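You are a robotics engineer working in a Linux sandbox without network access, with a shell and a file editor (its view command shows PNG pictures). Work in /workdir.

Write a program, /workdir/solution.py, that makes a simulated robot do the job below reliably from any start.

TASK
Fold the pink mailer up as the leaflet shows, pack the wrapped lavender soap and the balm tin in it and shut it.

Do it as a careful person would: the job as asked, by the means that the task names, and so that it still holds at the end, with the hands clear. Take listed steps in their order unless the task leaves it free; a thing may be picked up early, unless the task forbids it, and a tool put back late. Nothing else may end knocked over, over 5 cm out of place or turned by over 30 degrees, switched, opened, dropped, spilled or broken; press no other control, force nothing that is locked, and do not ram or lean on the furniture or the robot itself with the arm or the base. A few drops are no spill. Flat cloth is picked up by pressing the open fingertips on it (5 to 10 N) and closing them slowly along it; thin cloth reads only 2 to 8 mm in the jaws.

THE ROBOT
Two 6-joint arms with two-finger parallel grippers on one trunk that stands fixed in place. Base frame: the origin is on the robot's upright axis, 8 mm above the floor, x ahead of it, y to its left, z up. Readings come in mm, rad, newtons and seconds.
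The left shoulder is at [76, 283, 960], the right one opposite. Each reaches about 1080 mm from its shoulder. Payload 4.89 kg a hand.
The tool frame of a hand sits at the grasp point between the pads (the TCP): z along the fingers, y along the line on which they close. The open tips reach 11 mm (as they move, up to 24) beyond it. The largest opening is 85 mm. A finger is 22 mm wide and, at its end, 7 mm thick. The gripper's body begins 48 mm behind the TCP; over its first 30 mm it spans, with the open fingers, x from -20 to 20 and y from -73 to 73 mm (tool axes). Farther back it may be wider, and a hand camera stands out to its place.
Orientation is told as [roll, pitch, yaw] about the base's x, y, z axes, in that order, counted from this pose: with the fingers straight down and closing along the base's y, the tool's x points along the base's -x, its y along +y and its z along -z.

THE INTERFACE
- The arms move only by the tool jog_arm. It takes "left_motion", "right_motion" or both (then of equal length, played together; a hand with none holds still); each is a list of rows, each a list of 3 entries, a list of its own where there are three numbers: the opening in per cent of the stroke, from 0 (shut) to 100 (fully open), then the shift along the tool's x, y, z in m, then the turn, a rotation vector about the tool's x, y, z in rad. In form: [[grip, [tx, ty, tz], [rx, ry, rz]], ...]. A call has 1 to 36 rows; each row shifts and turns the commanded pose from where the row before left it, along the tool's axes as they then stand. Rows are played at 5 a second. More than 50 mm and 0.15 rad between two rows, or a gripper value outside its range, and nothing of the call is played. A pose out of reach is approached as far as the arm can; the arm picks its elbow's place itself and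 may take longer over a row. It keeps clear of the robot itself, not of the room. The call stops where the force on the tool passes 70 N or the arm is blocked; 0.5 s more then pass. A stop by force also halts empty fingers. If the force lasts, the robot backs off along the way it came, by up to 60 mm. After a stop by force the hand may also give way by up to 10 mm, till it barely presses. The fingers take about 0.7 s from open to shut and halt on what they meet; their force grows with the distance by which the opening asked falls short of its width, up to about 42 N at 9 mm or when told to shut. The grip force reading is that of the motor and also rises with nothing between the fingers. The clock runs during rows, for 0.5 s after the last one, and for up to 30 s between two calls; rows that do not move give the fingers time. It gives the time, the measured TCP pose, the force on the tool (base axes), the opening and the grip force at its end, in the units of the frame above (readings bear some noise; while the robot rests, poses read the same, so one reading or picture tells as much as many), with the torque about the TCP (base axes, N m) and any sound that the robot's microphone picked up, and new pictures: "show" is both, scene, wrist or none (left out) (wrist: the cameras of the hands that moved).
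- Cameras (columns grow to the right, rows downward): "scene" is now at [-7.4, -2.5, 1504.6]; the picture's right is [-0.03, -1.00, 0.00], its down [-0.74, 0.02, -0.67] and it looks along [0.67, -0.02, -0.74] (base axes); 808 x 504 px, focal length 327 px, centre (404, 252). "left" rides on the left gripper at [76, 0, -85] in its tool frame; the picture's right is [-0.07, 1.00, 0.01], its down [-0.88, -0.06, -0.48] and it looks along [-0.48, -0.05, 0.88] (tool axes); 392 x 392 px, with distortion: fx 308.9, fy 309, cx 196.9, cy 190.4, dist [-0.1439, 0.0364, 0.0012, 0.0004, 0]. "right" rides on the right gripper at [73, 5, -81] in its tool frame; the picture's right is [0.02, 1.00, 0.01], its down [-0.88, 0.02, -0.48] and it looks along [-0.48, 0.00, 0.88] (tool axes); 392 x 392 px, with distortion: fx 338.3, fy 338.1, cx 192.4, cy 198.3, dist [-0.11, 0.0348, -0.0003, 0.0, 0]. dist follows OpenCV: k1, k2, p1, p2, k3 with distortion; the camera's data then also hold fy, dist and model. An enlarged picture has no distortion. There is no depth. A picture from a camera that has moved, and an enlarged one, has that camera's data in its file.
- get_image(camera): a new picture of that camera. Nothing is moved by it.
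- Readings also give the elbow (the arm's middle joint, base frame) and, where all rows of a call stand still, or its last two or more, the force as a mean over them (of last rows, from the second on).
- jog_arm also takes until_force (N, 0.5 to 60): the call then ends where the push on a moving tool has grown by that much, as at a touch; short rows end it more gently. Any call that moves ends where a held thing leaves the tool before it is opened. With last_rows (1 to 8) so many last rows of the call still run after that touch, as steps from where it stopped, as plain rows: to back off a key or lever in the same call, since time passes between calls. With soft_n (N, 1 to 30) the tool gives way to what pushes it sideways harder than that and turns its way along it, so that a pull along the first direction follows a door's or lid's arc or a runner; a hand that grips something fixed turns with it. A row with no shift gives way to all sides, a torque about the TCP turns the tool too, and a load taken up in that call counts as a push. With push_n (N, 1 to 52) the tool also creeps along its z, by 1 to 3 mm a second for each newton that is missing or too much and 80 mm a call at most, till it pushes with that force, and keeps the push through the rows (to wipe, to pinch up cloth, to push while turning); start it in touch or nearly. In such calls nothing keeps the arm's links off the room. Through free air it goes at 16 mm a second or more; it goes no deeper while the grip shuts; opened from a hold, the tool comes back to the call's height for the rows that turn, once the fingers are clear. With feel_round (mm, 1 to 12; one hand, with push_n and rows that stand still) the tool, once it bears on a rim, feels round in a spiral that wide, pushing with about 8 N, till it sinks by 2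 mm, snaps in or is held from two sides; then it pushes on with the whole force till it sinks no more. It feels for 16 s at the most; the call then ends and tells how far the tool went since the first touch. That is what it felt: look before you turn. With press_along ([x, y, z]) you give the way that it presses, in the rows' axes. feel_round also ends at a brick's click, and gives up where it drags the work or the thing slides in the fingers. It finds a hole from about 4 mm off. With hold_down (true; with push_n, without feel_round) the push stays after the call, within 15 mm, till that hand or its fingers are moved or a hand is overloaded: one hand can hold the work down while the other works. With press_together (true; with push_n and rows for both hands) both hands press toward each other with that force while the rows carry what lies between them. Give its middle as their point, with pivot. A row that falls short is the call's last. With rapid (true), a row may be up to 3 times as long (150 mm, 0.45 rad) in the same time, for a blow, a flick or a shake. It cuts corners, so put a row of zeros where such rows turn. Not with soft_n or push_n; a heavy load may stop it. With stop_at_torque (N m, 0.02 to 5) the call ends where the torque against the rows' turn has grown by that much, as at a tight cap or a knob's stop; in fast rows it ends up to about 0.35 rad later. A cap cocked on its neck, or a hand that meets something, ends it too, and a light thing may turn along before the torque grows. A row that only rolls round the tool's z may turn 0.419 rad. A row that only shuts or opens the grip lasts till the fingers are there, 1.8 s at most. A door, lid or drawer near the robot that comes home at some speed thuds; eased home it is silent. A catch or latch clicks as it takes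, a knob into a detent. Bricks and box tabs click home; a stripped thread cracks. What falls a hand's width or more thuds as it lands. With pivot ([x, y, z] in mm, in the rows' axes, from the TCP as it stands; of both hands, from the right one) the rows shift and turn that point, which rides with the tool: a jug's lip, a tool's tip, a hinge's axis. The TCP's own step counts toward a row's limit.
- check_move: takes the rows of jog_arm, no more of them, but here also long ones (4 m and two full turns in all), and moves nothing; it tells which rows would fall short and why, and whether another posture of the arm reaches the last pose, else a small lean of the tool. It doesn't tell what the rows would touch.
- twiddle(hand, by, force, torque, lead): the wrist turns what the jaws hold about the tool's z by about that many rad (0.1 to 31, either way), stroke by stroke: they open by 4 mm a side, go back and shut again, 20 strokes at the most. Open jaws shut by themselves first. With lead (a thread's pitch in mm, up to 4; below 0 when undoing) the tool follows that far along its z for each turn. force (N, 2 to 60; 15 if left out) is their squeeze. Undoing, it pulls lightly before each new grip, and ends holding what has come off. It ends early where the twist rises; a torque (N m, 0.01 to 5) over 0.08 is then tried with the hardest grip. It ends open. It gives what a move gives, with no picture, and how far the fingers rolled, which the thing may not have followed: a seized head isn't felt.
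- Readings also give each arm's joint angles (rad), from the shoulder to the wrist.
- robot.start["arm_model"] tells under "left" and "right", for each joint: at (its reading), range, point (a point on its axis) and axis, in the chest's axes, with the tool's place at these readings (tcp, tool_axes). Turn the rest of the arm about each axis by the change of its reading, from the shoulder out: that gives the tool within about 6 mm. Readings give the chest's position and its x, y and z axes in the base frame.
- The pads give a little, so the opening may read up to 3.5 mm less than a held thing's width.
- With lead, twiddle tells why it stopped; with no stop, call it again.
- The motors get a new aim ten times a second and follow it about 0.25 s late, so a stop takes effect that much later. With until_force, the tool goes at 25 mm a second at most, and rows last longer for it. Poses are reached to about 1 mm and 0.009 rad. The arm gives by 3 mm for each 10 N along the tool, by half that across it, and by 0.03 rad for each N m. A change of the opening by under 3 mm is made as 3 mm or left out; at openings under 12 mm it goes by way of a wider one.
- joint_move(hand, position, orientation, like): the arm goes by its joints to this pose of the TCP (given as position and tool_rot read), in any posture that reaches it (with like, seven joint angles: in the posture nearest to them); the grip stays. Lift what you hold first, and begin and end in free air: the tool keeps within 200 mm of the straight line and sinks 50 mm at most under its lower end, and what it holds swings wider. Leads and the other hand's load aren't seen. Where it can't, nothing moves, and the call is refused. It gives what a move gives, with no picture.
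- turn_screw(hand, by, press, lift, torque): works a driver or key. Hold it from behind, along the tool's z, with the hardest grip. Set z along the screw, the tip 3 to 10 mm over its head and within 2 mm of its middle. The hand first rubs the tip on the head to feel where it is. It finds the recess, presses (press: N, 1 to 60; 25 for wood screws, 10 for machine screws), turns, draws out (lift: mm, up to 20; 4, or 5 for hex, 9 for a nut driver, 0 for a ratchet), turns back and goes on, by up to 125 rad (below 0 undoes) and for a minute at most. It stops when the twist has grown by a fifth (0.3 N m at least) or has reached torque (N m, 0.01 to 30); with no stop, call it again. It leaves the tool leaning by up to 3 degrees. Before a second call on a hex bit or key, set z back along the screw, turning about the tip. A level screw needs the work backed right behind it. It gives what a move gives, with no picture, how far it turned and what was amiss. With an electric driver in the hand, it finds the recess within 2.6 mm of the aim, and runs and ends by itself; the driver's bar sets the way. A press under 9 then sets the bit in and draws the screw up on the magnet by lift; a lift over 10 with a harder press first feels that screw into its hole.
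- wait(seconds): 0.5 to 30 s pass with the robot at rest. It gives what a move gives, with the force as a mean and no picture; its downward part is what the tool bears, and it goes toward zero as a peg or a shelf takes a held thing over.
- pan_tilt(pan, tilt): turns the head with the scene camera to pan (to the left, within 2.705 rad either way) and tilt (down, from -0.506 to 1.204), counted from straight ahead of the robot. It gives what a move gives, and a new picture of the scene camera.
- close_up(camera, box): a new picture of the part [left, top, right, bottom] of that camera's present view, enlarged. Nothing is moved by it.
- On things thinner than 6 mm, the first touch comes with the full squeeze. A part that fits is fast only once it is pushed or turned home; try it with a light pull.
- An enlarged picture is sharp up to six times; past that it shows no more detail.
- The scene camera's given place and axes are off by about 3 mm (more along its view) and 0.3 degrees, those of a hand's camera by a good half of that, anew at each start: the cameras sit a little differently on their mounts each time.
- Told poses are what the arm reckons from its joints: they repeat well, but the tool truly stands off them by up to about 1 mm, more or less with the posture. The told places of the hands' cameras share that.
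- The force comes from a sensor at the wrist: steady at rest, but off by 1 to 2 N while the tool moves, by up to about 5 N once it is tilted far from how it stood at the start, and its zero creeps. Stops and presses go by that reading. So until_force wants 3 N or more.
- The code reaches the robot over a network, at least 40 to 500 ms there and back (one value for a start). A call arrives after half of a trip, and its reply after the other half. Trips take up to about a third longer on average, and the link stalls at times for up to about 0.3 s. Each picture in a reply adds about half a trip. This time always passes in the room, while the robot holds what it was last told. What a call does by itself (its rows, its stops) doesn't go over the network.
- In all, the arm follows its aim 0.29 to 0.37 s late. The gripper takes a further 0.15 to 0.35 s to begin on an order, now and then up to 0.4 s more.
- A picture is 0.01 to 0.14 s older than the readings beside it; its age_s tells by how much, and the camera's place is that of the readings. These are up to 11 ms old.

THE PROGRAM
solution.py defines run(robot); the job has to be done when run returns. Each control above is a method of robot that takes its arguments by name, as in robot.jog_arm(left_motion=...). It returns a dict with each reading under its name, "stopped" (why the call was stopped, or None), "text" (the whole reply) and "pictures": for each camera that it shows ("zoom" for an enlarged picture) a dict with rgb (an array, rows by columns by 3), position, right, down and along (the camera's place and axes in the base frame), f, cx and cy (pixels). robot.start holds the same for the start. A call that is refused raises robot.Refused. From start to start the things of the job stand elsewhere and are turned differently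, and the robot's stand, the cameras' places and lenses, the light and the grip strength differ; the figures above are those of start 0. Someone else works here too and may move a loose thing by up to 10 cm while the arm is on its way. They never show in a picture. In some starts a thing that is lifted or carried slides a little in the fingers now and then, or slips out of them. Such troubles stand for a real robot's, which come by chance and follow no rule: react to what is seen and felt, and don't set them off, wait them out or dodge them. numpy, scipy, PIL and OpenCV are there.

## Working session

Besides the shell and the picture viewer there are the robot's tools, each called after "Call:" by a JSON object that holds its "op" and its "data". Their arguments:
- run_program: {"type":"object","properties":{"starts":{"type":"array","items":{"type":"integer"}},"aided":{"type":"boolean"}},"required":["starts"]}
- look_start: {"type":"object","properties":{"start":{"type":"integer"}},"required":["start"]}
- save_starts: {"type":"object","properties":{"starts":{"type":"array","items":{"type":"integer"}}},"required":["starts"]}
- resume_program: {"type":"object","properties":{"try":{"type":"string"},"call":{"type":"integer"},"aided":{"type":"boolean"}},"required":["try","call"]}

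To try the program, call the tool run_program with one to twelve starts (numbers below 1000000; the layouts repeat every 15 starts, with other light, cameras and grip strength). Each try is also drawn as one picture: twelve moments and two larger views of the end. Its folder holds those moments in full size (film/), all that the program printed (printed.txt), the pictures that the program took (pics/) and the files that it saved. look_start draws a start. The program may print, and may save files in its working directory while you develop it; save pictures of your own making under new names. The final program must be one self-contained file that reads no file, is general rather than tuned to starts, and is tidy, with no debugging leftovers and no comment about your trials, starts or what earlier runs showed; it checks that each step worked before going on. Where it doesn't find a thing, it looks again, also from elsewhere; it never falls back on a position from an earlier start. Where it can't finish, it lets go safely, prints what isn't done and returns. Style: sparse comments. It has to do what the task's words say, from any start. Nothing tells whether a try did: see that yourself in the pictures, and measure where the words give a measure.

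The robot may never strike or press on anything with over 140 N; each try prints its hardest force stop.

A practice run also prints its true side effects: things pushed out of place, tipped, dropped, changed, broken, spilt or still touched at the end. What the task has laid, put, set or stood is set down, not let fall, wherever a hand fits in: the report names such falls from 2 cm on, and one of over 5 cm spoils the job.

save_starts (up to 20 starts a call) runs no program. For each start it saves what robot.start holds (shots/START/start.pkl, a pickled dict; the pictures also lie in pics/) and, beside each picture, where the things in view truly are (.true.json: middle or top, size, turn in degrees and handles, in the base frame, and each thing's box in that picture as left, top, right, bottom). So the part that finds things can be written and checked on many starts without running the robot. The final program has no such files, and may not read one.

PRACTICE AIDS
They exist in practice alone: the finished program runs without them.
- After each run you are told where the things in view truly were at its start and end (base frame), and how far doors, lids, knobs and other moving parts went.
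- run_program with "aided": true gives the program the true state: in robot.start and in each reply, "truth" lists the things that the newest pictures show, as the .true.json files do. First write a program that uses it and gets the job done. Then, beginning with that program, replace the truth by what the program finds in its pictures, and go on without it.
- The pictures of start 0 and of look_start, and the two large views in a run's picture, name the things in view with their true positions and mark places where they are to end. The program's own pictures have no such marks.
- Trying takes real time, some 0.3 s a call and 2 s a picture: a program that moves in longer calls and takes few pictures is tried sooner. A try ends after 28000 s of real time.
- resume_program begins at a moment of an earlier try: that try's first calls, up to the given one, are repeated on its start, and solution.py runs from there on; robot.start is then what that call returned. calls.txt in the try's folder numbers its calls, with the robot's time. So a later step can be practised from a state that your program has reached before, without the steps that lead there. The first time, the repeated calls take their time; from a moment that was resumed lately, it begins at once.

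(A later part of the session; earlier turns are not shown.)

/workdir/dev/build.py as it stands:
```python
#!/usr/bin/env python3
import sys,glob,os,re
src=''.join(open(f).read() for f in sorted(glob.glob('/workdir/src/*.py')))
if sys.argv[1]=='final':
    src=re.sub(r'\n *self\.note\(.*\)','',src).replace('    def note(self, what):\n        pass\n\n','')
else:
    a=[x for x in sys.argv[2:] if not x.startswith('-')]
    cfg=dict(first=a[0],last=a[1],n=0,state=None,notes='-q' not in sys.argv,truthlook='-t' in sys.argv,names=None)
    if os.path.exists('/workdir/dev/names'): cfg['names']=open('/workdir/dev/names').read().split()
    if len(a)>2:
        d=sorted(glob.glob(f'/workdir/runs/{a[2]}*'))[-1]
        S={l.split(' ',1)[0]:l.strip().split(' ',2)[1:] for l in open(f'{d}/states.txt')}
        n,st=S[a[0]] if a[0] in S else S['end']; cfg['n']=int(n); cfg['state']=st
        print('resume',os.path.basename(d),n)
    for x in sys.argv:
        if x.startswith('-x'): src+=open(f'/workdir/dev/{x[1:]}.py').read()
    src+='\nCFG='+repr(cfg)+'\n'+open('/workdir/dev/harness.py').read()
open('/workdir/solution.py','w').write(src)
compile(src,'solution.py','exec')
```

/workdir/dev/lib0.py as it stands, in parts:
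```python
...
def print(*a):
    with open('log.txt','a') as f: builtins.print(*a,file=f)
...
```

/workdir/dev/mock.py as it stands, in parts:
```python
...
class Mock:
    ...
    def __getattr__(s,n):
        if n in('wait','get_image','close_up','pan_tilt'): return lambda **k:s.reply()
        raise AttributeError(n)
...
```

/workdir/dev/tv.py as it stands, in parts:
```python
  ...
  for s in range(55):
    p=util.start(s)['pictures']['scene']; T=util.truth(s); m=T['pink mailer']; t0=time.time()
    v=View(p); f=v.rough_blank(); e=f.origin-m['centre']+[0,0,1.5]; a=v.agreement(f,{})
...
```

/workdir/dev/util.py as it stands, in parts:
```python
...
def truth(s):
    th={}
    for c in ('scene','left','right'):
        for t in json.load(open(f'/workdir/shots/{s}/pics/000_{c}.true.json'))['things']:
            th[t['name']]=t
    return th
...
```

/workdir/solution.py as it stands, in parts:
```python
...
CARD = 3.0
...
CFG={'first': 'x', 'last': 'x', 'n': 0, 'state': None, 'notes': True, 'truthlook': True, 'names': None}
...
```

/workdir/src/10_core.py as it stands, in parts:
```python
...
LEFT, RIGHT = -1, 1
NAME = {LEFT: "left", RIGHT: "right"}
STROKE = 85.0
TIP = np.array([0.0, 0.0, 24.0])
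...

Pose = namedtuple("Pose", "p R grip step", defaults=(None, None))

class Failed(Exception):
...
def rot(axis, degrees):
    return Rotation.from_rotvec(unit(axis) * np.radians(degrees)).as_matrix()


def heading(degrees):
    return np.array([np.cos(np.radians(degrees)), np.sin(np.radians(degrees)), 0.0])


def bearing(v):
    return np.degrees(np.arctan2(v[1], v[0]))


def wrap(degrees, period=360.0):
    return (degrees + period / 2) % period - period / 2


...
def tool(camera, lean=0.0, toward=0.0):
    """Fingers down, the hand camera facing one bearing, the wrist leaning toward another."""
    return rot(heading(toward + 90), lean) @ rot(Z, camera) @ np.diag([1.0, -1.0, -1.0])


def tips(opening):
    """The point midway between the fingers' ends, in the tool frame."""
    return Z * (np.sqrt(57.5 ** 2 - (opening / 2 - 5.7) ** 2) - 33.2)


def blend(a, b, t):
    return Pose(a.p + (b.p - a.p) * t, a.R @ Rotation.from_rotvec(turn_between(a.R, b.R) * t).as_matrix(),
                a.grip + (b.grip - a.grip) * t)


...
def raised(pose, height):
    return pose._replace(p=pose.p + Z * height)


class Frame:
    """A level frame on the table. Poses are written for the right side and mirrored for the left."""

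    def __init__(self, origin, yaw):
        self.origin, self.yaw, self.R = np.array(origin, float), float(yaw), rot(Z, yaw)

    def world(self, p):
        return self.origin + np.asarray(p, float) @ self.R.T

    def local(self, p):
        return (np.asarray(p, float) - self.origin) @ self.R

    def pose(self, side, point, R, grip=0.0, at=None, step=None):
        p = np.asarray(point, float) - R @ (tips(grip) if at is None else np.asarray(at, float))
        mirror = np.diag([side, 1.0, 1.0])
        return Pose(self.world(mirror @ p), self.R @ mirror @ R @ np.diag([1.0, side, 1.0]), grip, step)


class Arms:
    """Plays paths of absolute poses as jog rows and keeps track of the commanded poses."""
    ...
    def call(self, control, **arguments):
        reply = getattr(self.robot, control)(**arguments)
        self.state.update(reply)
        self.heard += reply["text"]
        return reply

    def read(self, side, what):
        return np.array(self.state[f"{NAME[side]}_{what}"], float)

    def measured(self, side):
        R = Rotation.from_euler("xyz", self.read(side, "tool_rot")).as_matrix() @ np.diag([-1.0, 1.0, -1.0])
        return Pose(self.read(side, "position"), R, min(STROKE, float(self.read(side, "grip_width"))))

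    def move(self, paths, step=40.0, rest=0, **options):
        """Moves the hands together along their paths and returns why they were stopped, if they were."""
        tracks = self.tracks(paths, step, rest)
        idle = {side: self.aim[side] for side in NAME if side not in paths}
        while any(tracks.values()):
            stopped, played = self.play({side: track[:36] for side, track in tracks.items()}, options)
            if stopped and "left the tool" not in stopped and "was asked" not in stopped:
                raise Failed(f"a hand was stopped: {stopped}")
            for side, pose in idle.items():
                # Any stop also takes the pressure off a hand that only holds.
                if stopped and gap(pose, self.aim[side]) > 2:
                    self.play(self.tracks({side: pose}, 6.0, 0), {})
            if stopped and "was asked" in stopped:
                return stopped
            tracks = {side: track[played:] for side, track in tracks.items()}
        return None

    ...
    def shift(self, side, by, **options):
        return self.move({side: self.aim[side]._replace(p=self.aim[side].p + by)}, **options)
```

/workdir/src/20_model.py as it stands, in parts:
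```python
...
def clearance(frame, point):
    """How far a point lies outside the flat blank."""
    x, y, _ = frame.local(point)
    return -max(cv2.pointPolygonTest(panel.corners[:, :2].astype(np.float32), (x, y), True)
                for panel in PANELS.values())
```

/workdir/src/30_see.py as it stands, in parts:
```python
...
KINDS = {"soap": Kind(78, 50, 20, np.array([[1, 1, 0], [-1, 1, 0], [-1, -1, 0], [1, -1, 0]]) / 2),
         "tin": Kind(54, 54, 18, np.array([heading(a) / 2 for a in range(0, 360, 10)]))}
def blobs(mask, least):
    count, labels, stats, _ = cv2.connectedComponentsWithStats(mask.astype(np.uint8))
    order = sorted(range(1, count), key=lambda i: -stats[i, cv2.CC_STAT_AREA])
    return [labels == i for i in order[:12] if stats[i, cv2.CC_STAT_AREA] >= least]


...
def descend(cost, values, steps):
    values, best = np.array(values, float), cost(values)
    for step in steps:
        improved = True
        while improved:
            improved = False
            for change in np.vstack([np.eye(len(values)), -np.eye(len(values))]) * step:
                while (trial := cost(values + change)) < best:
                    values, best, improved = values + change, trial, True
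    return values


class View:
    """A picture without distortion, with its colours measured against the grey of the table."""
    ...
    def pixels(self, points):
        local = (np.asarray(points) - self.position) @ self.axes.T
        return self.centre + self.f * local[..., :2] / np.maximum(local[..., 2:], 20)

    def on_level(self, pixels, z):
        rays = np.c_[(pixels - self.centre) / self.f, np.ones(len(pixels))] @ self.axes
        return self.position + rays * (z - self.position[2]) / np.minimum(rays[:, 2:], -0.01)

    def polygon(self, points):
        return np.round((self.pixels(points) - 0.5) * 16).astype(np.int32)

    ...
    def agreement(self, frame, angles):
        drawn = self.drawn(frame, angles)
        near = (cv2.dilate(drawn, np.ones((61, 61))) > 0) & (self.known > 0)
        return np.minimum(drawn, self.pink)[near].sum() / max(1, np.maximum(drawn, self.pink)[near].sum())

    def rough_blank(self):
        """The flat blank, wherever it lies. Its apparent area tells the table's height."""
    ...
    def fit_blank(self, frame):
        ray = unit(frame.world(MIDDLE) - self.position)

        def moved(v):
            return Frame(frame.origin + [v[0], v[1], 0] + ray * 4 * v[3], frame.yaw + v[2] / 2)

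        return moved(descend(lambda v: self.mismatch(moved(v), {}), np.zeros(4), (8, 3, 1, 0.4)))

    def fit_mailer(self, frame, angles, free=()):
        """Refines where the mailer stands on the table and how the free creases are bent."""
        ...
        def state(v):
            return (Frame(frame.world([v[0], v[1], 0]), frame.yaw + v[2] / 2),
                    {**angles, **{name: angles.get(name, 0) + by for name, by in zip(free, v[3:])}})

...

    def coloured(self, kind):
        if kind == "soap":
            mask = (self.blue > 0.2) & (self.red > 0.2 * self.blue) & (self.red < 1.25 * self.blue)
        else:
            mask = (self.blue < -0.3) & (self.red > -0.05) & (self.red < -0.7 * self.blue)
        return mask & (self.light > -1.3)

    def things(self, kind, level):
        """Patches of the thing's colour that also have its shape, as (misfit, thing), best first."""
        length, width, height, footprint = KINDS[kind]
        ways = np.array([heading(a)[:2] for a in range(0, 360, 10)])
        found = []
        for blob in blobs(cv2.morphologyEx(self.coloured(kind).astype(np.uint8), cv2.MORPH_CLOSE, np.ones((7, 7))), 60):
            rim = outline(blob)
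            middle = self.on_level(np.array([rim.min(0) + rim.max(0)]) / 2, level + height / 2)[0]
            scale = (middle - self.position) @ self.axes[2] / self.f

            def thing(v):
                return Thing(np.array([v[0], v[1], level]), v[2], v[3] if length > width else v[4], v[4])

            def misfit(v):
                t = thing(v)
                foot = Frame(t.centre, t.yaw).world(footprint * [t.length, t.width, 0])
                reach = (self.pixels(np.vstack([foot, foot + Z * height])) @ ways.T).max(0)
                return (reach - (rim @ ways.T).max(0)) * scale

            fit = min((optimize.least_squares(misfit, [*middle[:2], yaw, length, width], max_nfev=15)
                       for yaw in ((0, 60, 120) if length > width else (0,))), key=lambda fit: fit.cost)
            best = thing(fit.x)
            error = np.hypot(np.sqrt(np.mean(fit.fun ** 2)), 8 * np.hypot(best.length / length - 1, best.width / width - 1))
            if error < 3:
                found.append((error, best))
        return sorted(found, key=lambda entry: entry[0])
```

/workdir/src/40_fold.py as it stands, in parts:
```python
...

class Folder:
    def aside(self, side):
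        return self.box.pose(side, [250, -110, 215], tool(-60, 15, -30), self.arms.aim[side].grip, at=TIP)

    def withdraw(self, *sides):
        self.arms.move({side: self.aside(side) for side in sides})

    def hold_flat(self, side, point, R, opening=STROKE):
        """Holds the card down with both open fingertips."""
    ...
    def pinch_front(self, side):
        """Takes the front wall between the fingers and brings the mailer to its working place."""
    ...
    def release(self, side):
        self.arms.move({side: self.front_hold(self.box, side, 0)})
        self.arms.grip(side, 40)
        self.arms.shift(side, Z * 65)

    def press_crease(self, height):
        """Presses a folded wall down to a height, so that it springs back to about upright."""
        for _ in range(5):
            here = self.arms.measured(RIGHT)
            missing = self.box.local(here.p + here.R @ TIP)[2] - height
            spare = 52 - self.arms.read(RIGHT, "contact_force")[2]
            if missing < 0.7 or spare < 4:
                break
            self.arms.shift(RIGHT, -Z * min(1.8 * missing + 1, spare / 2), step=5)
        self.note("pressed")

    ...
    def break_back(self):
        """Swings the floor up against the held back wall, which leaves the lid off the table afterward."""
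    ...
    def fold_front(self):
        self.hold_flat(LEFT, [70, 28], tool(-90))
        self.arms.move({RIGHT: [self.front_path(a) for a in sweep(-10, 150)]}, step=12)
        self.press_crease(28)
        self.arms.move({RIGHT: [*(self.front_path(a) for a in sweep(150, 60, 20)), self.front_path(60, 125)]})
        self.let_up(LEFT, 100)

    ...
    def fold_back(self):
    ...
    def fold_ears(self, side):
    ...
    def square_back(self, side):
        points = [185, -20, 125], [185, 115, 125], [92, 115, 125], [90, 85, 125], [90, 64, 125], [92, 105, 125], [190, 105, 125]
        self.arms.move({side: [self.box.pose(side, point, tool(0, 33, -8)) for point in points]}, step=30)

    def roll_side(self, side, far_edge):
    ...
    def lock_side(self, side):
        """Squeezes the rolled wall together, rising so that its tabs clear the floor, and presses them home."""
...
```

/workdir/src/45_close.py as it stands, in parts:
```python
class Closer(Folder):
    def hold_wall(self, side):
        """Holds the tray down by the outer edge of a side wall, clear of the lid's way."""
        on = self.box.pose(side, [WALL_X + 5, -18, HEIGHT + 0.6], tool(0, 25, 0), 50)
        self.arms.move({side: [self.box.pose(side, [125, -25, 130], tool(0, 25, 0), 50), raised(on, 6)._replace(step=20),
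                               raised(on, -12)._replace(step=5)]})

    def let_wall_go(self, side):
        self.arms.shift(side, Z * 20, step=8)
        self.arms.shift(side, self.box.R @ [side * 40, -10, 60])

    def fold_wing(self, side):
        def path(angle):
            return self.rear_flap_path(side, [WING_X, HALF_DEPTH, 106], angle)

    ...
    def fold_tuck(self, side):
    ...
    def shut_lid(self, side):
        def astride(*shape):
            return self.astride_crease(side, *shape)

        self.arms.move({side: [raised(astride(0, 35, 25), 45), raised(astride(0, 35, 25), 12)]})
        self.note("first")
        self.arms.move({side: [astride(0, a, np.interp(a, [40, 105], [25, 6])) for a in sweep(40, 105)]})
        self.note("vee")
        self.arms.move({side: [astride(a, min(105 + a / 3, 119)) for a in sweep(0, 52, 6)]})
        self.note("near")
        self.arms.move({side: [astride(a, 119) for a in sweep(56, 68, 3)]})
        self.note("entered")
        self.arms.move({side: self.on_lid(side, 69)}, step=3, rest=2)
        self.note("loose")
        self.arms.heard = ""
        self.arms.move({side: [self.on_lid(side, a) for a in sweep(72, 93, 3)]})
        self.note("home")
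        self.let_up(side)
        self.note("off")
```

View /tmp/a.png

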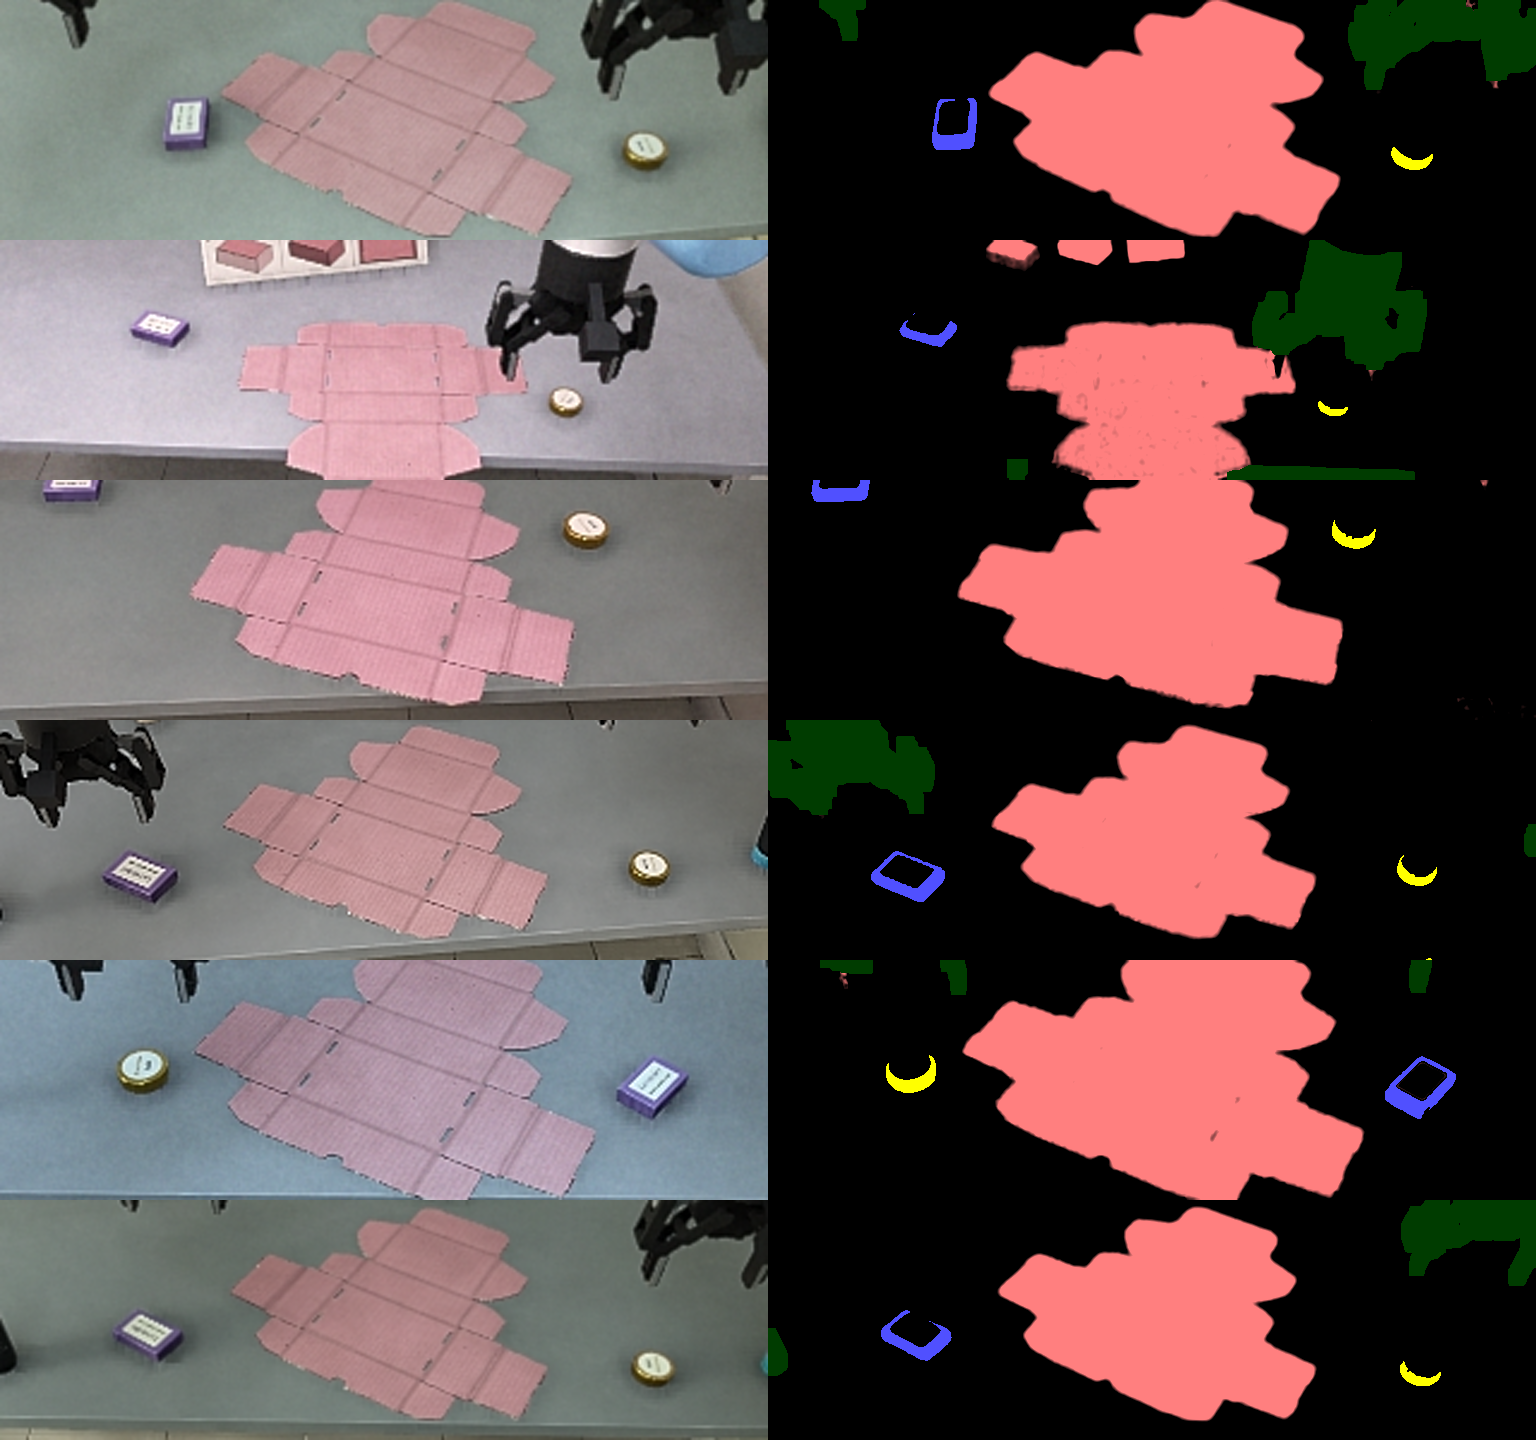

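```bash
cd /workdir && python3 - <<'E'
p='/workdir/src/10_core.py'
s=open(p).read()
s=s.replace('''Pose = namedtuple(''','''SHOULDER = {LEFT: np.array([60.0, 420.0]), RIGHT: np.array([60.0, -420.0])}
WRIST_BEHIND_TIP = 266.0
WRIST_REACH = 908.0

Pose = namedtuple(''')
s=s.replace('''class Frame:''','''def beyond_reach(side, pose):
    return np.linalg.norm((pose.p + pose.R @ (TIP - Z * WRIST_BEHIND_TIP))[:2] - SHOULDER[side]) - WRIST_REACH


def within_reach(side, pose):
    """Leans the tool about its tips toward the shoulder, as far as the arm needs it."""
    tip = pose.p + pose.R @ TIP
    axis = heading(bearing(tip[:2] - SHOULDER[side]) - 90)
    for _ in range(4):
        R = rot(axis, np.clip(np.degrees(beyond_reach(side, pose) / WRIST_BEHIND_TIP), 0, 12)) @ pose.R
        pose = pose._replace(p=tip - R @ TIP, R=R)
    return pose


class Frame:''')
s=s.replace('''        return Pose(self.world(mirror @ p), self.R @ mirror @ R @ np.diag([1.0, side, 1.0]), grip, step)''','''        R = self.R @ mirror @ R @ np.diag([1.0, side, 1.0])
        return within_reach(side, Pose(self.world(mirror @ p), R, grip, step))''')
s=s.replace('''    def move(self, paths''','''    def tip(self, side):
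        here = self.measured(side)
        return here.p + here.R @ TIP

    def move(self, paths''')
open(p,'w').write(s)

p='/workdir/src/30_see.py'
s=open(p).read()
i=s.index('    def coloured'); j=s.index('            scale = (middle')
s=s[:i]+'''    def patches(self, kind, level):
        """The outlines and middles of the patches that have the thing's colour."""
        if kind == "soap":
            mask = (self.blue > 0.16) & (self.red > 0.2 * self.blue) & (self.red < 1.25 * self.blue)
        else:
            mask = (self.blue < -0.22) & (self.red > -0.06) & (self.red < -0.7 * self.blue)
        mask = cv2.morphologyEx((mask & (self.light > -1.3)).astype(np.uint8), cv2.MORPH_CLOSE, np.ones((5, 5)))
        for rim in map(outline, blobs(mask, 25)):
            yield rim, self.on_level(np.array([rim.min(0) + rim.max(0)]) / 2, level + KINDS[kind].height / 2)[0]

    def things(self, kind, level):
        """The patches that also have the thing's shape and size, as (misfit, thing)."""
        length, width, height, footprint = KINDS[kind]
        ways = np.array([heading(a)[:2] for a in range(0, 360, 10)])
        found = []
        for rim, middle in self.patches(kind, level):
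'''+s[j:]
s=s.replace('''/ self.f

            def thing(v)''','''/ self.f
            if not 35 < np.ptp(rim, axis=0).max() * scale < 150:
                continue

            def thing(v)''').replace("return sorted(found, key=lambda entry: entry[0])","return found")
s+='''

def best(found):
    return min(found, key=lambda entry: entry[0])[1] if found else None
'''
s=s.replace("best = thing(fit.x)","seen = thing(fit.x)").replace("""            error = np.hypot(np.sqrt(np.mean(fit.fun ** 2)), 8 * np.hypot(best.length / length - 1, best.width / width - 1))
""","""            oddness = np.hypot(seen.length / length - 1, seen.width / width - 1)
            error = np.hypot(np.sqrt(np.mean(fit.fun ** 2)), 8 * oddness)
""").replace("(error, best)","(error, seen)")
s=s.replace("values, best = np.array","values, least = np.array").replace("< best:","< least:").replace("values, best, improved","values, least, improved")
open(p,'w').write(s)
E
cat > src/35_survey.py <<'E'


class Surveyor:
    """Finds the table, the mailer and the things. `box` is where the mailer is, `place` where it is worked on."""

    def __init__(self, robot):
        self.arms = Arms(robot)
        self.overview, self.camera_offset = None, np.zeros(3)
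        self.box = self.place = self.lead = None
        self.angles, self.table, self.things = {}, {}, {}

    def note(self, what):
        pass

    def stand_clear(self, *sides):
        paths = {}
        for side in sides or NAME:
            aim = self.arms.aim[side]
            top = self.box.origin[2] + 270 if self.box else aim.p[2] + 30
            paths[side] = [raised(aim, max(0, top - 30 - aim.p[2])),
                           Pose(np.array([400, -side * 560, top]), tool(180), aim.grip)]
        self.arms.move(paths, step=48)

    def turn_head(self, pan):
        self.overview = View(self.arms.call("pan_tilt", pan=float(pan), tilt=0.75)["pictures"]["scene"])

    def scene_view(self, middle, radius):
        size = np.array(self.overview.pink.shape[::-1])
        half = self.overview.f * radius / ((middle - self.overview.position) @ self.overview.axes[2])
        half = size * min(half / size[0], 0.5)
        centre = np.clip(self.overview.pixels(middle), half, size - half)
        reply = self.arms.call("close_up", camera="scene", box=[int(v) for v in (*(centre - half), *(centre + half))])
        return View(reply["pictures"]["zoom"], self.camera_offset)

    def hand_view(self, side):
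        rows, columns, _ = self.arms.robot.start["pictures"][NAME[side]]["rgb"].shape
        return View(self.arms.call("close_up", camera=NAME[side], box=[0, 0, columns, rows])["pictures"]["zoom"])

    def find_blank(self):
        for pan in 0, 0.4, -0.4:
            self.turn_head(pan)
            self.box = self.overview.rough_blank()
            if self.box and self.overview.agreement(self.box, {}) > 0.6:
                self.turn_head(np.radians(bearing(self.box.origin)))
                self.box = self.scene_view(self.box.world(MIDDLE), 380).fit_blank(self.box)
                return
        raise Failed("the mailer is not to be seen")

    def look_at_blank(self):
        """Updates where the flat blank lies and returns how far that is from where it was believed to be."""
        before, view = self.box, self.scene_view(self.box.world(MIDDLE), 380)
        self.box = view.fit_mailer(before, {})[0]
        if view.agreement(self.box, {}) < 0.9 and (rough := view.rough_blank()):
            self.box = view.fit_mailer(Frame([*rough.origin[:2], before.origin[2]], rough.yaw), {})[0]
        if view.agreement(self.box, {}) < 0.75:
            raise Failed("the mailer does not lie flat in view")
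        self.note("blank")
        return np.linalg.norm(self.box.origin - before.origin)

    def look(self, *free):
        """Updates where the mailer stands and how these creases are bent, and returns their angles."""
        view = self.scene_view(self.box.world([0, 45, 70]), 270)
        self.box, self.angles = view.fit_mailer(self.box, self.angles, free)
        self.note("look")
        if view.agreement(self.box, self.angles) < 0.7:
            raise Failed("the mailer does not have the shape it should")
        return [self.angles[name] for name in free]

    def calibrate(self):
        """Feels the table's height on the blank, and sets the head camera by what both hand cameras see."""
        for _ in range(3):
            on = {side: within_reach(side, Pose(self.box.origin - Y * side * 92 + TIP + Z * CARD, tool(-side * 90), 0))
                  for side in NAME}
            self.arms.move({side: [raised(on[side], 230), raised(on[side], 18)] for side in NAME}, step=48)
            for side in NAME:
                if not self.arms.shift(side, -Z * 45, step=3, until_force=4):
                    raise Failed("the table is not felt under the mailer")
                self.arms.shift(side, -Z * 3, step=3)
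                self.table[side] = self.arms.tip(side)[2] - CARD - lowest_corner(on[side].R)
                self.arms.shift(side, Z * 10)
            self.box = Frame([*self.box.origin[:2], np.mean(list(self.table.values()))], self.box.yaw)
            above = self.box.world(MIDDLE) + Z * 270
            self.arms.move({side: within_reach(side, Pose(above - Y * side * 140, tool(-side * 90), 0))
                            for side in NAME}, rest=2)
            views = [self.hand_view(side) for side in NAME]
            self.stand_clear()
            moved = self.look_at_blank()
            left, right = (view.fit_mailer(self.box, {})[0].origin for view in views)
            self.note(f"hands {left - self.box.origin} {right - self.box.origin} {self.table}")
            if moved < 15 and np.linalg.norm(left - right) < 15:
                self.camera_offset += (left + right) / 2 - self.box.origin
                self.box = Frame((left + right) / 2, self.box.yaw)
                return
        raise Failed("the cameras disagree about where the mailer lies")

    def feel_edge(self, side):
        """A point of the table's front edge, felt beside the blank."""
        R = tool(180, 25, 180)
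        tip = self.box.world(MIDDLE) + [-240, -side * 280, -17]
        for _ in range(4):
            start = Pose(tip - R @ TIP, R, 0)
            self.arms.move({side: [raised(start, 250), raised(start, 50)]}, step=48)
            if not self.arms.move({side: start}, step=5, until_force=5):
                touched = self.arms.shift(side, X * 200, step=5, until_force=5)
                edge = self.arms.tip(side) + X * 10
                self.arms.shift(side, -X * 25)
                if touched:
                    return edge
            tip -= X * 70
        raise Failed("the table's front edge is not felt")

    def choose_place(self):
        """The mailer is folded with its front wall over the table's edge, about where it lay."""
        left = self.feel_edge(LEFT)
        self.stand_clear(LEFT)
        right = self.feel_edge(RIGHT)
        self.stand_clear(RIGHT)
        edge = Frame([*(left + right)[:2] / 2, self.box.origin[2]], bearing(right - left))
        self.place = Frame(edge.world([np.clip(edge.origin[1], -30, 30), 83, 0]), edge.yaw)
        self.lead = LEFT if self.place.origin[1] > 0 else RIGHT
        self.note(f"place {self.place.origin} {self.place.yaw}")

    def find(self, kind):
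        """Searches the table from the head, and then from each hand."""
        level = self.box.origin[2]
        spots = []
        for across in -330, 330:
            for _, spot in self.scene_view(self.place.world([across, 150, 0]), 480).patches(kind, level):
                x, y, _ = self.place.local(spot)
                if abs(x) < 800 and -100 < y < 480 and all(np.linalg.norm(spot - other) > 50 for other in spots):
                    spots.append(spot)
        found = [entry for spot in spots for entry in self.scene_view(spot, 170).things(kind, level)]
        for side in NAME:
            for across in () if found else (220, 450):
                self.arms.move({side: self.place.pose(side, [across, 0, 330], tool(-90))}, rest=2)
                found += self.hand_view(side).things(kind, level)
                self.stand_clear(side)
        self.things[kind] = best(found)
        self.note(kind)
        return self.things[kind]
E
cat > src/37_handle.py <<'E'


class Handler(Surveyor):
    """Picks up and sets down the soap and the tin."""

    def nearer_hand(self, point):
        return RIGHT if self.place.local(point)[0] > 0 else LEFT

    def camera_side(self, side, thing):
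        if thing.length > thing.width:
            return 180 + wrap(thing.yaw - 180, 180)
        return bearing(SHOULDER[side] - thing.centre[:2])

    def grasp(self, thing, camera, opening):
        """The soap is taken near one end, which keeps the fingers clear of the tin in the tray."""
        R = tool(camera, 12, camera)
        point = thing.centre + heading(camera) * (thing.length - thing.width) / 2 + Z * 5
        return Pose(point - R @ tips(thing.width), R, opening)

    def draw_nearer(self, side, thing):
        inward = heading(bearing(SHOULDER[side] - thing.centre[:2]))
        R = tool(bearing(inward), 25, bearing(inward))

        def hook(along, height):
            return within_reach(side, Pose(thing.centre + inward * along + Z * height - R @ tips(25), R, 25))

        pull = beyond_reach(side, Pose(thing.centre, tool(180))) + 20
        self.arms.move({side: [hook(-58, 240), hook(-58, 40), hook(-58, 9)._replace(step=10),
                               hook(pull, 9)._replace(step=10), hook(pull - 15, 30), hook(pull - 15, 230)]})
        return thing._replace(centre=thing.centre + inward * (pull + 35))

    def aim_at(self, side, kind):
        """Comes down over the thing by what the hand camera shows, and returns the grasp, if it is still there."""
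        thing = self.things[kind]
        camera = self.camera_side(side, thing)
        for height in 225, 70, 70, 70:
            over = self.grasp(thing, camera, STROKE)
            over = over._replace(p=over.p + (Z + 0.25 * heading(camera)) * height)
            self.arms.move({side: within_reach(side, over)}, rest=1)
            seen = self.things[kind] = best(self.hand_view(side).things(kind, thing.centre[2]))
            self.note(kind)
            if not seen:
                return None
            camera += wrap(self.camera_side(side, seen) - camera, 180)
            if beyond_reach(side, self.grasp(seen, camera, STROKE)) > 0:
                self.things[kind] = self.draw_nearer(side, seen)
                return None
            if height < 100 and np.linalg.norm(seen.centre - thing.centre) < 12:
                return self.grasp(seen, camera, STROKE)
            thing = seen
        return None

    def pick(self, kind):
        """Lifts the thing off the table and returns the hand that holds it."""
        for _ in range(6):
            if not self.things.get(kind):
                self.stand_clear()
                if not self.find(kind):
                    raise Failed(f"the {kind} is not to be seen")
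            side = self.nearer_hand(self.things[kind].centre)
            self.stand_clear(-side)
            on = self.aim_at(side, kind)
            if not on:
                continue
            self.arms.move({side: [raised(on, 28), on._replace(step=8)]})
            if self.arms.read(side, "contact_force")[2] < 8:
                width = self.arms.grip(side, self.things[kind].width - 10)
                if abs(width - self.things[kind].width) < 6:
                    self.things[kind] = self.things[kind]._replace(
                        width=width, length=self.things[kind].length * width / self.things[kind].width)
                    self.arms.shift(side, Z * 95, step=20)
                    return side
                self.arms.grip(side, STROKE)
            self.arms.shift(side, Z * 95)
        raise Failed(f"the {kind} could not be picked up")

    def holding(self, side, kind):
        return abs(self.arms.read(side, "grip_width") - self.things[kind].width) < 3

    def set_down(self, side, kind, spot, camera, way=()):
        """Carries the held thing by these points to the spot and lets go. False if it was lost on the way."""
        thing, grip = self.things[kind]._replace(centre=spot, yaw=camera), self.arms.aim[side].grip
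        on = self.grasp(thing, camera, grip)
        self.arms.move({side: [raised(self.grasp(thing._replace(centre=point), camera, grip), 92)
                               for point in (*way, spot)]}, step=30, rest=1)
        if self.holding(side, kind):
            seen = best(self.hand_view(side).things(kind, spot[2] + 92))
            slid = (seen.centre - spot) @ heading(camera) if seen else 0
            self.note(f"slid {slid} {seen}")
            if abs(slid) > 5:
                on = on._replace(p=on.p - heading(camera) * np.clip(slid, -20, 20))
            self.arms.move({side: [raised(on, 90), raised(on, 18)]}, step=15)
        arrived = self.holding(side, kind)
        if arrived:
            self.arms.move({side: raised(on, -1.5)}, step=4, until_force=12)
        self.arms.grip(side, thing.width + 6)
        self.arms.move({side: raised(on, 120)._replace(grip=thing.width + 6)}, step=20)
        self.things[kind] = thing if arrived else None
        return arrived

    def in_the_way(self, point):
        x, y, _ = self.place.local(point)
        swept = min(clearance(self.part_way(t), point) for t in np.linspace(0, 1, 25))
        return swept < 75 or abs(x) < 335 and -100 < y < 70 or abs(x) < 240 and y < 190

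    def part_way(self, t):
        middle = self.box.world(MIDDLE) * (1 - t) + self.place.world(MIDDLE) * t
        yaw = self.box.yaw + wrap(self.place.yaw - self.box.yaw) * t
        return Frame(middle - rot(Z, yaw) @ MIDDLE, yaw)

    def make_room(self):
        """Sets the soap and the tin aside where they lie in the way of the blank or the fingers."""
        for _ in range(6):
            for kind in KINDS:
                if not self.find(kind):
                    raise Failed(f"the {kind} is not to be seen")
            blocking = [kind for kind in KINDS if self.in_the_way(self.things[kind].centre)]
            if not blocking:
                return
            for kind in blocking:
                side = self.pick(kind)
                others = [thing.centre for name, thing in self.things.items() if thing and name != kind]
                spots = [self.place.world([side * x, y, 0]) for x in (290, 320, 350, 380) for y in (140, 85, 230)]
                spot = min(spots, key=lambda spot: (any(np.linalg.norm(spot - other) < 110 for other in others),
                                                    any(self.in_the_way(spot + 8 * heading(a)) for a in (0, 120, 240))))
                self.set_down(side, kind, spot, bearing(SHOULDER[side] - spot[:2]))
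                self.stand_clear(side)
        raise Failed("there is no room to fold the mailer")
E
cat > src/38_lay.py <<'E'


# Pairs of fingertip places in facing inside corners of the flat blank; between them it follows any slide or turn.
CAGES = [((157.5, 73, 0), (-157.5, -73, 0)), ((-157.5, 73, 0), (157.5, -73, 0)),
         ((93, 237, 0), (-157.5, -73, 0)), ((-93, 237, 0), (157.5, -73, 0)), ((130, 129, 0), (-130, 129, 0))]


class Layer(Handler):
    """Slides the flat blank to its working place."""

    def stroke(self, cage):
        """Both hands' paths, as far toward the place as they get with these corners."""
        corners = dict(zip((RIGHT, LEFT), sorted(cage, key=lambda corner: self.box.world(corner)[1])))
        frames = []
        for frame in map(self.part_way, np.linspace(0, 1, 21)):
            at = {side: frame.world(corners[side]) for side in NAME}
            if at[LEFT][1] - at[RIGHT][1] < 190 or any(beyond_reach(side, Pose(at[side], tool(0))) > 60 for side in NAME):
                break
            frames.append(frame)
        paths = {side: [] for side in NAME}
        for side in NAME:
            for frame in frames:
                quarter = 90 * round((180 + side * 45 - frames[len(frames) // 2].yaw) / 90)
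                tip = [*frame.world(corners[side])[:2], self.table[side] + 0.5]
                pose = within_reach(side, Pose(tip + TIP, tool(frame.yaw + quarter), 8, 14))
                paths[side].append(raised(pose, lowest_corner(pose.R)))
        return paths

    def lay_out(self):
        for _ in range(9):
            x, y, _ = self.place.local(self.box.origin)
            if abs(x) < 20 and abs(y) < 7 and abs(wrap(self.box.yaw - self.place.yaw)) < 3:
                self.place = self.box
                return
            paths = max(map(self.stroke, CAGES), key=lambda paths: len(paths[LEFT]))
            if len(paths[LEFT]) < 2:
                raise Failed("the mailer lies out of reach")
            self.arms.move({side: [raised(path[0], 235)._replace(step=48), raised(path[0], 15)._replace(step=48),
                                   path[0]._replace(step=5), path[0], *path, path[-1],
                                   raised(path[-1], 15)._replace(step=5)] for side, path in paths.items()})
            self.box = self.part_way((len(paths[LEFT]) - 1) / 20)
            self.stand_clear()
            self.look_at_blank()
        raise Failed("the mailer does not slide to the table's edge")
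E
python3 - <<'E'
import re
p='/workdir/src/10_core.py'
s=open(p).read()
s=s.replace('''def blend(''','''def lowest_corner(R):
    return 11 * (abs(R[2, 0]) + abs(R[2, 1]))


def blend(''')
open(p,'w').write(s)
p='/workdir/src/40_fold.py'
s=open(p).read()
s=s.replace('class Folder:','class Folder(Layer):\n    """Folds the blank into a tray."""\n').replace('RIGHT','self.lead').replace('LEFT','-self.lead')
s=s.replace('''            here = self.arms.measured(self.lead)
            missing = self.box.local(here.p + here.R @ TIP)[2] - height''','''            missing = self.box.local(self.arms.tip(self.lead))[2] - height''')
open(p,'w').write(s)
E
cat > src/50_pack.py <<'E'


class Packer(Closer):
    def in_tray(self, kind):
        self.stand_clear()
        view = self.scene_view(self.box.world([0, 10, 20]), 170)
        for rim, middle in view.patches(kind, self.box.origin[2] + CARD):
            x, y, _ = self.box.local(middle)
            if abs(x) < 80 and abs(y) < 55 and np.ptp(view.on_level(rim, middle[2]), axis=0).max() > 30:
                return True
        return False

    def put_in(self, kind, x, y):
        for _ in range(4):
            side = self.pick(kind)
            start = self.box.local(self.things[kind].centre)
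            way = [[side * max(abs(start[0]), 240), start[1], 0], [side * 235, -30, 0], [side * 60, -30, 0]]
            self.set_down(side, kind, self.box.world([x, y, CARD]), self.box.yaw - 90, self.box.world(way))
            self.withdraw(side)
            if self.in_tray(kind):
                return self.look()
            self.things[kind] = None
        raise Failed(f"the {kind} is not in the mailer")

    def push_tin(self, side):
        def at(x, z):
            return self.box.pose(side, [x, 17, z], tool(-90, 12, -90))

        width = (self.things["tin"] or KINDS["tin"]).width
        start = -width / 2 - 3
        self.withdraw(LEFT, RIGHT)
        self.hold_wall(-side)
        self.arms.move({side: [self.box.pose(side, [60, -30, 130], tool(-90, 12, -90)), at(start, 95), at(start, 15),
                               at(63 - width, 15)._replace(step=6), at(start + 10, 20), at(0, 130)]}, step=25)
        self.withdraw(side)
        self.let_wall_go(-side)

    def pack(self):
        side = self.nearer_hand(self.things["tin"].centre)
        self.put_in("tin", side * 17, 17)
        self.push_tin(side)
        self.put_in("soap", -side * 17, 5)
E
cat > src/60_job.py <<'E'


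class Job(Packer):
    def survey(self):
        self.stand_clear()
        self.find_blank()
        self.calibrate()
        self.choose_place()

    def front(self):
        self.withdraw(LEFT, RIGHT)
        self.break_back()
        self.fold_front()
        self.withdraw(LEFT, RIGHT)
        self.angles.update({"front": 90, "back": 30, ("front ear", LEFT): -25, ("front ear", RIGHT): -25})
        self.look("front", "back")

    def back(self):
        self.fold_back()
        self.withdraw(LEFT, RIGHT)
        self.angles.update({"back": 90, ("back ear", LEFT): -25, ("back ear", RIGHT): -25})
        self.look("front", "back")

    def ears(self, side):
        self.fold_ears(side)
        self.withdraw(side)
        self.release(-side)
        self.withdraw(-side)
        self.angles.update({("front ear", side): 85, ("back ear", side): 85})
        self.look("front", "back", ("front ear", side), ("back ear", side))

    def wall(self, side):
        self.pinch_front(-side)
        if side == RIGHT:
            self.square_back(side)
        self.roll_side(side, 226 if side == RIGHT else 95)
        self.lock_side(side)
        self.release(-side)
        self.withdraw(LEFT, RIGHT)
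        self.angles.update({"front": 90, "back": 90, **{(name, side): 90 for name in ("front ear", "back ear", "outer", "top", "inner")}})
        self.look("lid", ("outer", side))

    def wings(self):
        self.withdraw(LEFT, RIGHT)
        for side in NAME:
            self.hold_wall(-side)
            self.fold_wing(side)
            self.let_wall_go(-side)
            self.withdraw(LEFT, RIGHT)
            self.angles["wing", side] = 88
            self.look("lid", ("wing", side))

    def tuck(self):
        self.hold_wall(-self.lead)
        self.fold_tuck(self.lead)

    def shut(self):
        self.shut_lid(self.lead)
        self.let_wall_go(-self.lead)
        self.withdraw(LEFT, RIGHT)
        self.angles.update({"lid": 90, "tuck": 90})
        self.look("lid", "tuck")

    def steps(self):
        return [("survey", self.survey), ("room", self.make_room), ("lay", self.lay_out), ("front", self.front), ("back", self.back),
                ("earsL", lambda: self.ears(LEFT)), ("earsR", lambda: self.ears(RIGHT)),
                ("wallR", lambda: self.wall(RIGHT)), ("wallL", lambda: self.wall(LEFT)),
                ("pack", self.pack), ("wings", self.wings), ("tuck", self.tuck), ("shut", self.shut)]
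E
sed -i 's/sweep(72, 93, 3)/sweep(72, 91, 3)/' src/45_close.py
cat > dev/harness.py <<'E'

# ---------------- dev harness
import builtins, pickle, time as _time, traceback, re
from PIL import Image
np.set_printoptions(precision=1,suppress=True,legacy='1.25')
def log(*a):
    with open('log.txt','a') as f: builtins.print(re.sub(r'(\d\.\d)\d+',r'\1',' '.join(map(str,a))),file=f)
def fmt(v): return '('+','.join(f'{x:.0f}'.replace('-0','0') for x in v)+')'
class Proxy:
    def __init__(s,r,n):
        s._r=r; s.n=n; s.start=dict(r.start); s.Refused=r.Refused; s.truth={}
        s.start['pictures']={h:dict(rgb=np.zeros((392,392,3))) for h in('left','right')}
    def __getattr__(s,name):
        def f(**kw):
            r=getattr(s._r,name)(**kw); s.n+=1
            if name=='close_up':
                s.truth={t['name'].replace('pink mailer ',''):t for t in r.get('truth',[])}
                p=r['pictures']['zoom']; base=f"s{s.n:03d}_{kw['camera']}"; Image.fromarray(p['rgb']).save(base+'.png',compress_level=1)
                pickle.dump(dict(p,rgb=None,truth=s.truth),open(base+'.pkl','wb'))
            if name in('jog_arm','wait','joint_move'):
                ex=[l for l in r['text'].split('\n') if not l.startswith(('left_','right_','time','chest','head','left joints allow','right joints allow'))]
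                ex=' | '.join(ex).replace('the force on the tool changed by as much as was asked','touch').replace("; the commanded pose now lies on the row's line, as far along as the tool got",'').replace(', approached as far as the arm can','').replace('; the commanded pose is now the measured one','')
                if ex and not re.fullmatch(r'stopped in row \d+ \(\w+ hand\): (touch|the held thing left the tool)',ex): log(f'  #{s.n}',ex[:260])
            return r
        return f
def short(n):
    if isinstance(n,tuple): return NAME[n[1]][0]+''.join(w[0] for w in n[0].split())
    return n[0]
class Dev(Job):
    def describe(self):
        th=self.arms.robot.truth; m=th.get('pink mailer')
        return (f"m{fmt(self.box.local(m['centre'])-[0,0,1.5])}y{wrap(m['yaw']-self.box.yaw):.0f} " if m else '')+' '.join(f"{''.join(w[0] for w in n.split())}={t['now']:.0f}" for n,t in sorted(th.items()) if abs(t.get('now',0))>2.5 and not (abs(t['now']-90)<(4.5 if 'inner' in n or 'top' in n else 1.5) and 'lid' not in n and 'tuck' not in n))+''.join(f" {n[-4:]}{fmt(self.box.local(t['centre']))}{wrap(t['yaw']-self.box.yaw,180):.0f}" for n,t in th.items() if n[-4:] in('soap',' tin') and np.abs(self.box.local(t['centre'])).max()<90)
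    def hands(self):
        out=[]
        for s in NAME:
            m=self.arms.measured(s); t=self.box.local(m.p+m.R@tips(m.grip))
            if t[2]<200 or abs(t[0])<200: out.append(f"{NAME[s][0]}{fmt(t)}F{fmt(self.arms.read(s,'contact_force')@self.box.R)}g{m.grip:.1f}")
        return ' '.join(out)
    def note(self,what):
        n=self.arms.robot.n
        if what in('look','blank'):
            a={short(k):round(float(v)) for k,v in self.angles.items() if v not in(90,-25)}
            log(f'  {n} {what}:',' '.join(f'{k}={v}' for k,v in a.items()),'|',self.describe())
        elif what in KINDS:
            t=self.things[what]; T=[v for k,v in self.arms.robot.truth.items() if k.endswith(' '+what)]
            log(f'  {n} {what}:',t and fmt(self.place.local(t.centre)[:2])+(f" err{fmt(t.centre[:2]-T[0]['centre'][:2])} size{fmt(np.array(t[2:4])-T[0]['size'][:2])}"+(f" y{wrap(t.yaw-T[0]['yaw'],180):.0f}" if what=='soap' else '') if T else ''))
        elif ' ' in what: log(f'  {n} {what}'); return
        elif CFG['notes']:
            self.scene_view(self.box.world([0,30,70]),220); log(f'  {n} {what}:',self.hands(),'|',self.describe())
        elif what in('pressed','squeezed'): log(f'  {n} {what}:',self.hands())
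        self.save(self.arms.robot.n)
    def save(job,name):
        st={k:v for k,v in job.__dict__.items() if k not in('arms','overview')}; st['aim']=job.arms.aim
        open('states.txt','a').write(f'{name} {job.arms.robot.n} {enc(st)}\n')
    def turn_head(self,pan): self._pan=float(pan); Job.turn_head(self,pan)
def enc(o):
    if isinstance(o,Frame): return f'Frame({o.origin.tolist()},{o.yaw})'
    if isinstance(o,tuple) and hasattr(o,'_fields'): return f'{type(o).__name__}({",".join(map(enc,o))})'
    if isinstance(o,np.ndarray): return f'np.array({o.tolist()})'
    if isinstance(o,dict): return '{'+','.join(f'{enc(k)}:{enc(v)}' for k,v in o.items())+'}'
    if isinstance(o,list): return '['+','.join(map(enc,o))+']'
    if isinstance(o,tuple): return '('+''.join(enc(x)+',' for x in o)+')'
    return repr(o)
def run(robot):
    t0=_time.time()
    job=Dev(Proxy(robot,CFG['n']))
    if CFG['state']:
        st=eval(CFG['state']); job.arms.aim=st.pop('aim'); job.__dict__.update(st)
        if '_pan' in st: job.turn_head(st['_pan'])
    steps=job.steps(); names=[n for n,_ in steps]
    if CFG['last']=='x': steps=[('x',job.x)]; names=['x']; CFG['first']='x'
    try:
        for i in range(names.index(CFG['first']),names.index(CFG['last'])+1):
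            job.save(names[i]); log(f"== {names[i]} {job.arms.robot.n} t={job.arms.state.get('time',0):.0f}")
            steps[i][1]()
            job.arms.call('wait',seconds=0.5)
        job.save(names[i+1] if i+1<len(names) else 'end'); job.save('end')
    except Exception: log(traceback.format_exc()[-500:])
    log(f"== done t={job.arms.state.get('time',0):.0f} real={_time.time()-t0:.0f}")
E
cat > dev/l <<'E'
#!/bin/bash
n=$(ls /workdir/runs|tail -1|cut -c1-3); for d in /workdir/runs/${n}_*; do echo $d; cat $d/log.txt; done
E
python3 dev/build.py dev survey lay -q
```

```text
(no output)
```

Call:
{"op": "run_program", "data": {"starts": [0], "aided": true}}

```text
start 0: the program ran to its end; ended at 78 s after 42 calls; force stops 0; side effects: none; picture: runs/033_start0/film.png
truly, at the start (base frame, mm): pink mailer middle [801.0, 145.0, 734.0], turned 147.0 degrees; wrapped lavender soap middle [742.0, 341.0, 743.0], turned 17.0 degrees; pink mailer inside top [798.0, 141.0, 735.0], turned 147.0 degrees; balm tin middle [716.0, -222.0, 741.0], turned 176.0 degrees; pink mailer right inner wall middle [638.0, 250.0, 734.0], turned to 0.0 degrees (shut 90.0, open 0.0); pink mailer right wall top middle [666.0, 231.0, 734.0], turned to 0.0 degrees (shut 90.0, open 0.0); pink mailer right outer wall middle [696.0, 213.0, 734.0], turned to -0.0 degrees (shut 90.0, open 0.0); pink mailer right front ear middle [751.0, 280.0, 734.0], turned to -0.0 degrees (shut 90.0, open 0.0); pink mailer tuck flap middle [661.0, -71.0, 734.0], turned to -0.0 degrees (shut 90.0, open 0.0); hair tonic bottle middle [696.0, -408.0, 807.0], turned 156.0 degrees; pink mailer right back ear middle [657.0, 134.0, 734.0], turned to 0.0 degrees (shut 90.0, open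 0.0); toothpaste tube middle [821.0, -373.0, 812.0], turned 33.0 degrees; pink mailer lid middle [706.0, -2.0, 734.0], turned to -0.0 degrees (shut 90.0, open 0.0); pink mailer right lid wing middle [617.0, 55.0, 734.0], turned to 0.0 degrees (shut 90.0, open 0.0); pink mailer left lid wing middle [794.0, -59.0, 734.0], turned to 0.0 degrees (shut 90.0, open 0.0); pink mailer front wall middle [848.0, 218.0, 734.0], turned to 0.0 degrees (shut 90.0, open 0.0)
truly, at the end (base frame, mm): pink mailer middle [801.0, 145.0, 734.0], turned 147.0 degrees; wrapped lavender soap middle [742.0, 341.0, 743.0], turned 17.0 degrees; pink mailer inside top [798.0, 141.0, 736.0], turned 147.0 degrees; balm tin middle [716.0, -222.0, 741.0], turned 176.0 degrees; hair tonic bottle middle [696.0, -408.0, 807.0], turned 156.0 degrees
truly, parts that move: pink mailer right inner wall turns from 90 (shut) to 0 (open) degrees: 0 at the start, 0 to 0 on the way, -0 at the end; pink mailer right wall top turns from 90 (shut) to 0 (open) degrees: 0 at the start, 0 to 0 on the way, -0 at the end; pink mailer right outer wall turns from 90 (shut) to 0 (open) degrees: -0 at the start, -0 to -0 on the way, 0 at the end; pink mailer right front ear turns from 90 (shut) to 0 (open) degrees: -0 at the start, -0 to -0 on the way, 0 at the end; pink mailer tuck flap turns from 90 (shut) to 0 (open) degrees: -0 at the start, -0 to -0 on the way, -0 at the end; pink mailer right back ear turns from 90 (shut) to 0 (open) degrees: 0 at the start, 0 to 0 on the way, 0 at the end; pink mailer lid turns from 90 (shut) to 0 (open) degrees: -0 at the start, -0 to -0 on the way, 0 at the end; pink mailer right lid wing turns from 90 (shut) to 0 (open) degrees: 0 at the start, 0 to 0 on the way, 0 at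 the end
```

```bash
cd /workdir && dev/l
```

```text
/workdir/runs/033_start0
== survey 0 t=0
  16 blank:  | m(1,-6,0)y-0 
  16 hands [-0.2  4.9  0. ] [2.4 5.6 0. ] {-1: 732.0, 1: 732.7}
  26 place [680.1  73.8 732.4] -90.2
== room 27 t=54
  42 soap: None
Traceback (most recent call last):
  File "solution.py", line 1194, in run
    steps[i][1]()
    ~~~~~~~~~~~^^
  File "solution.py", line 676, in make_room
    raise Failed(f"the {kind} is not to be seen")
<run_path>.Failed: the soap is not to be seen

== done t=78 real=80
```

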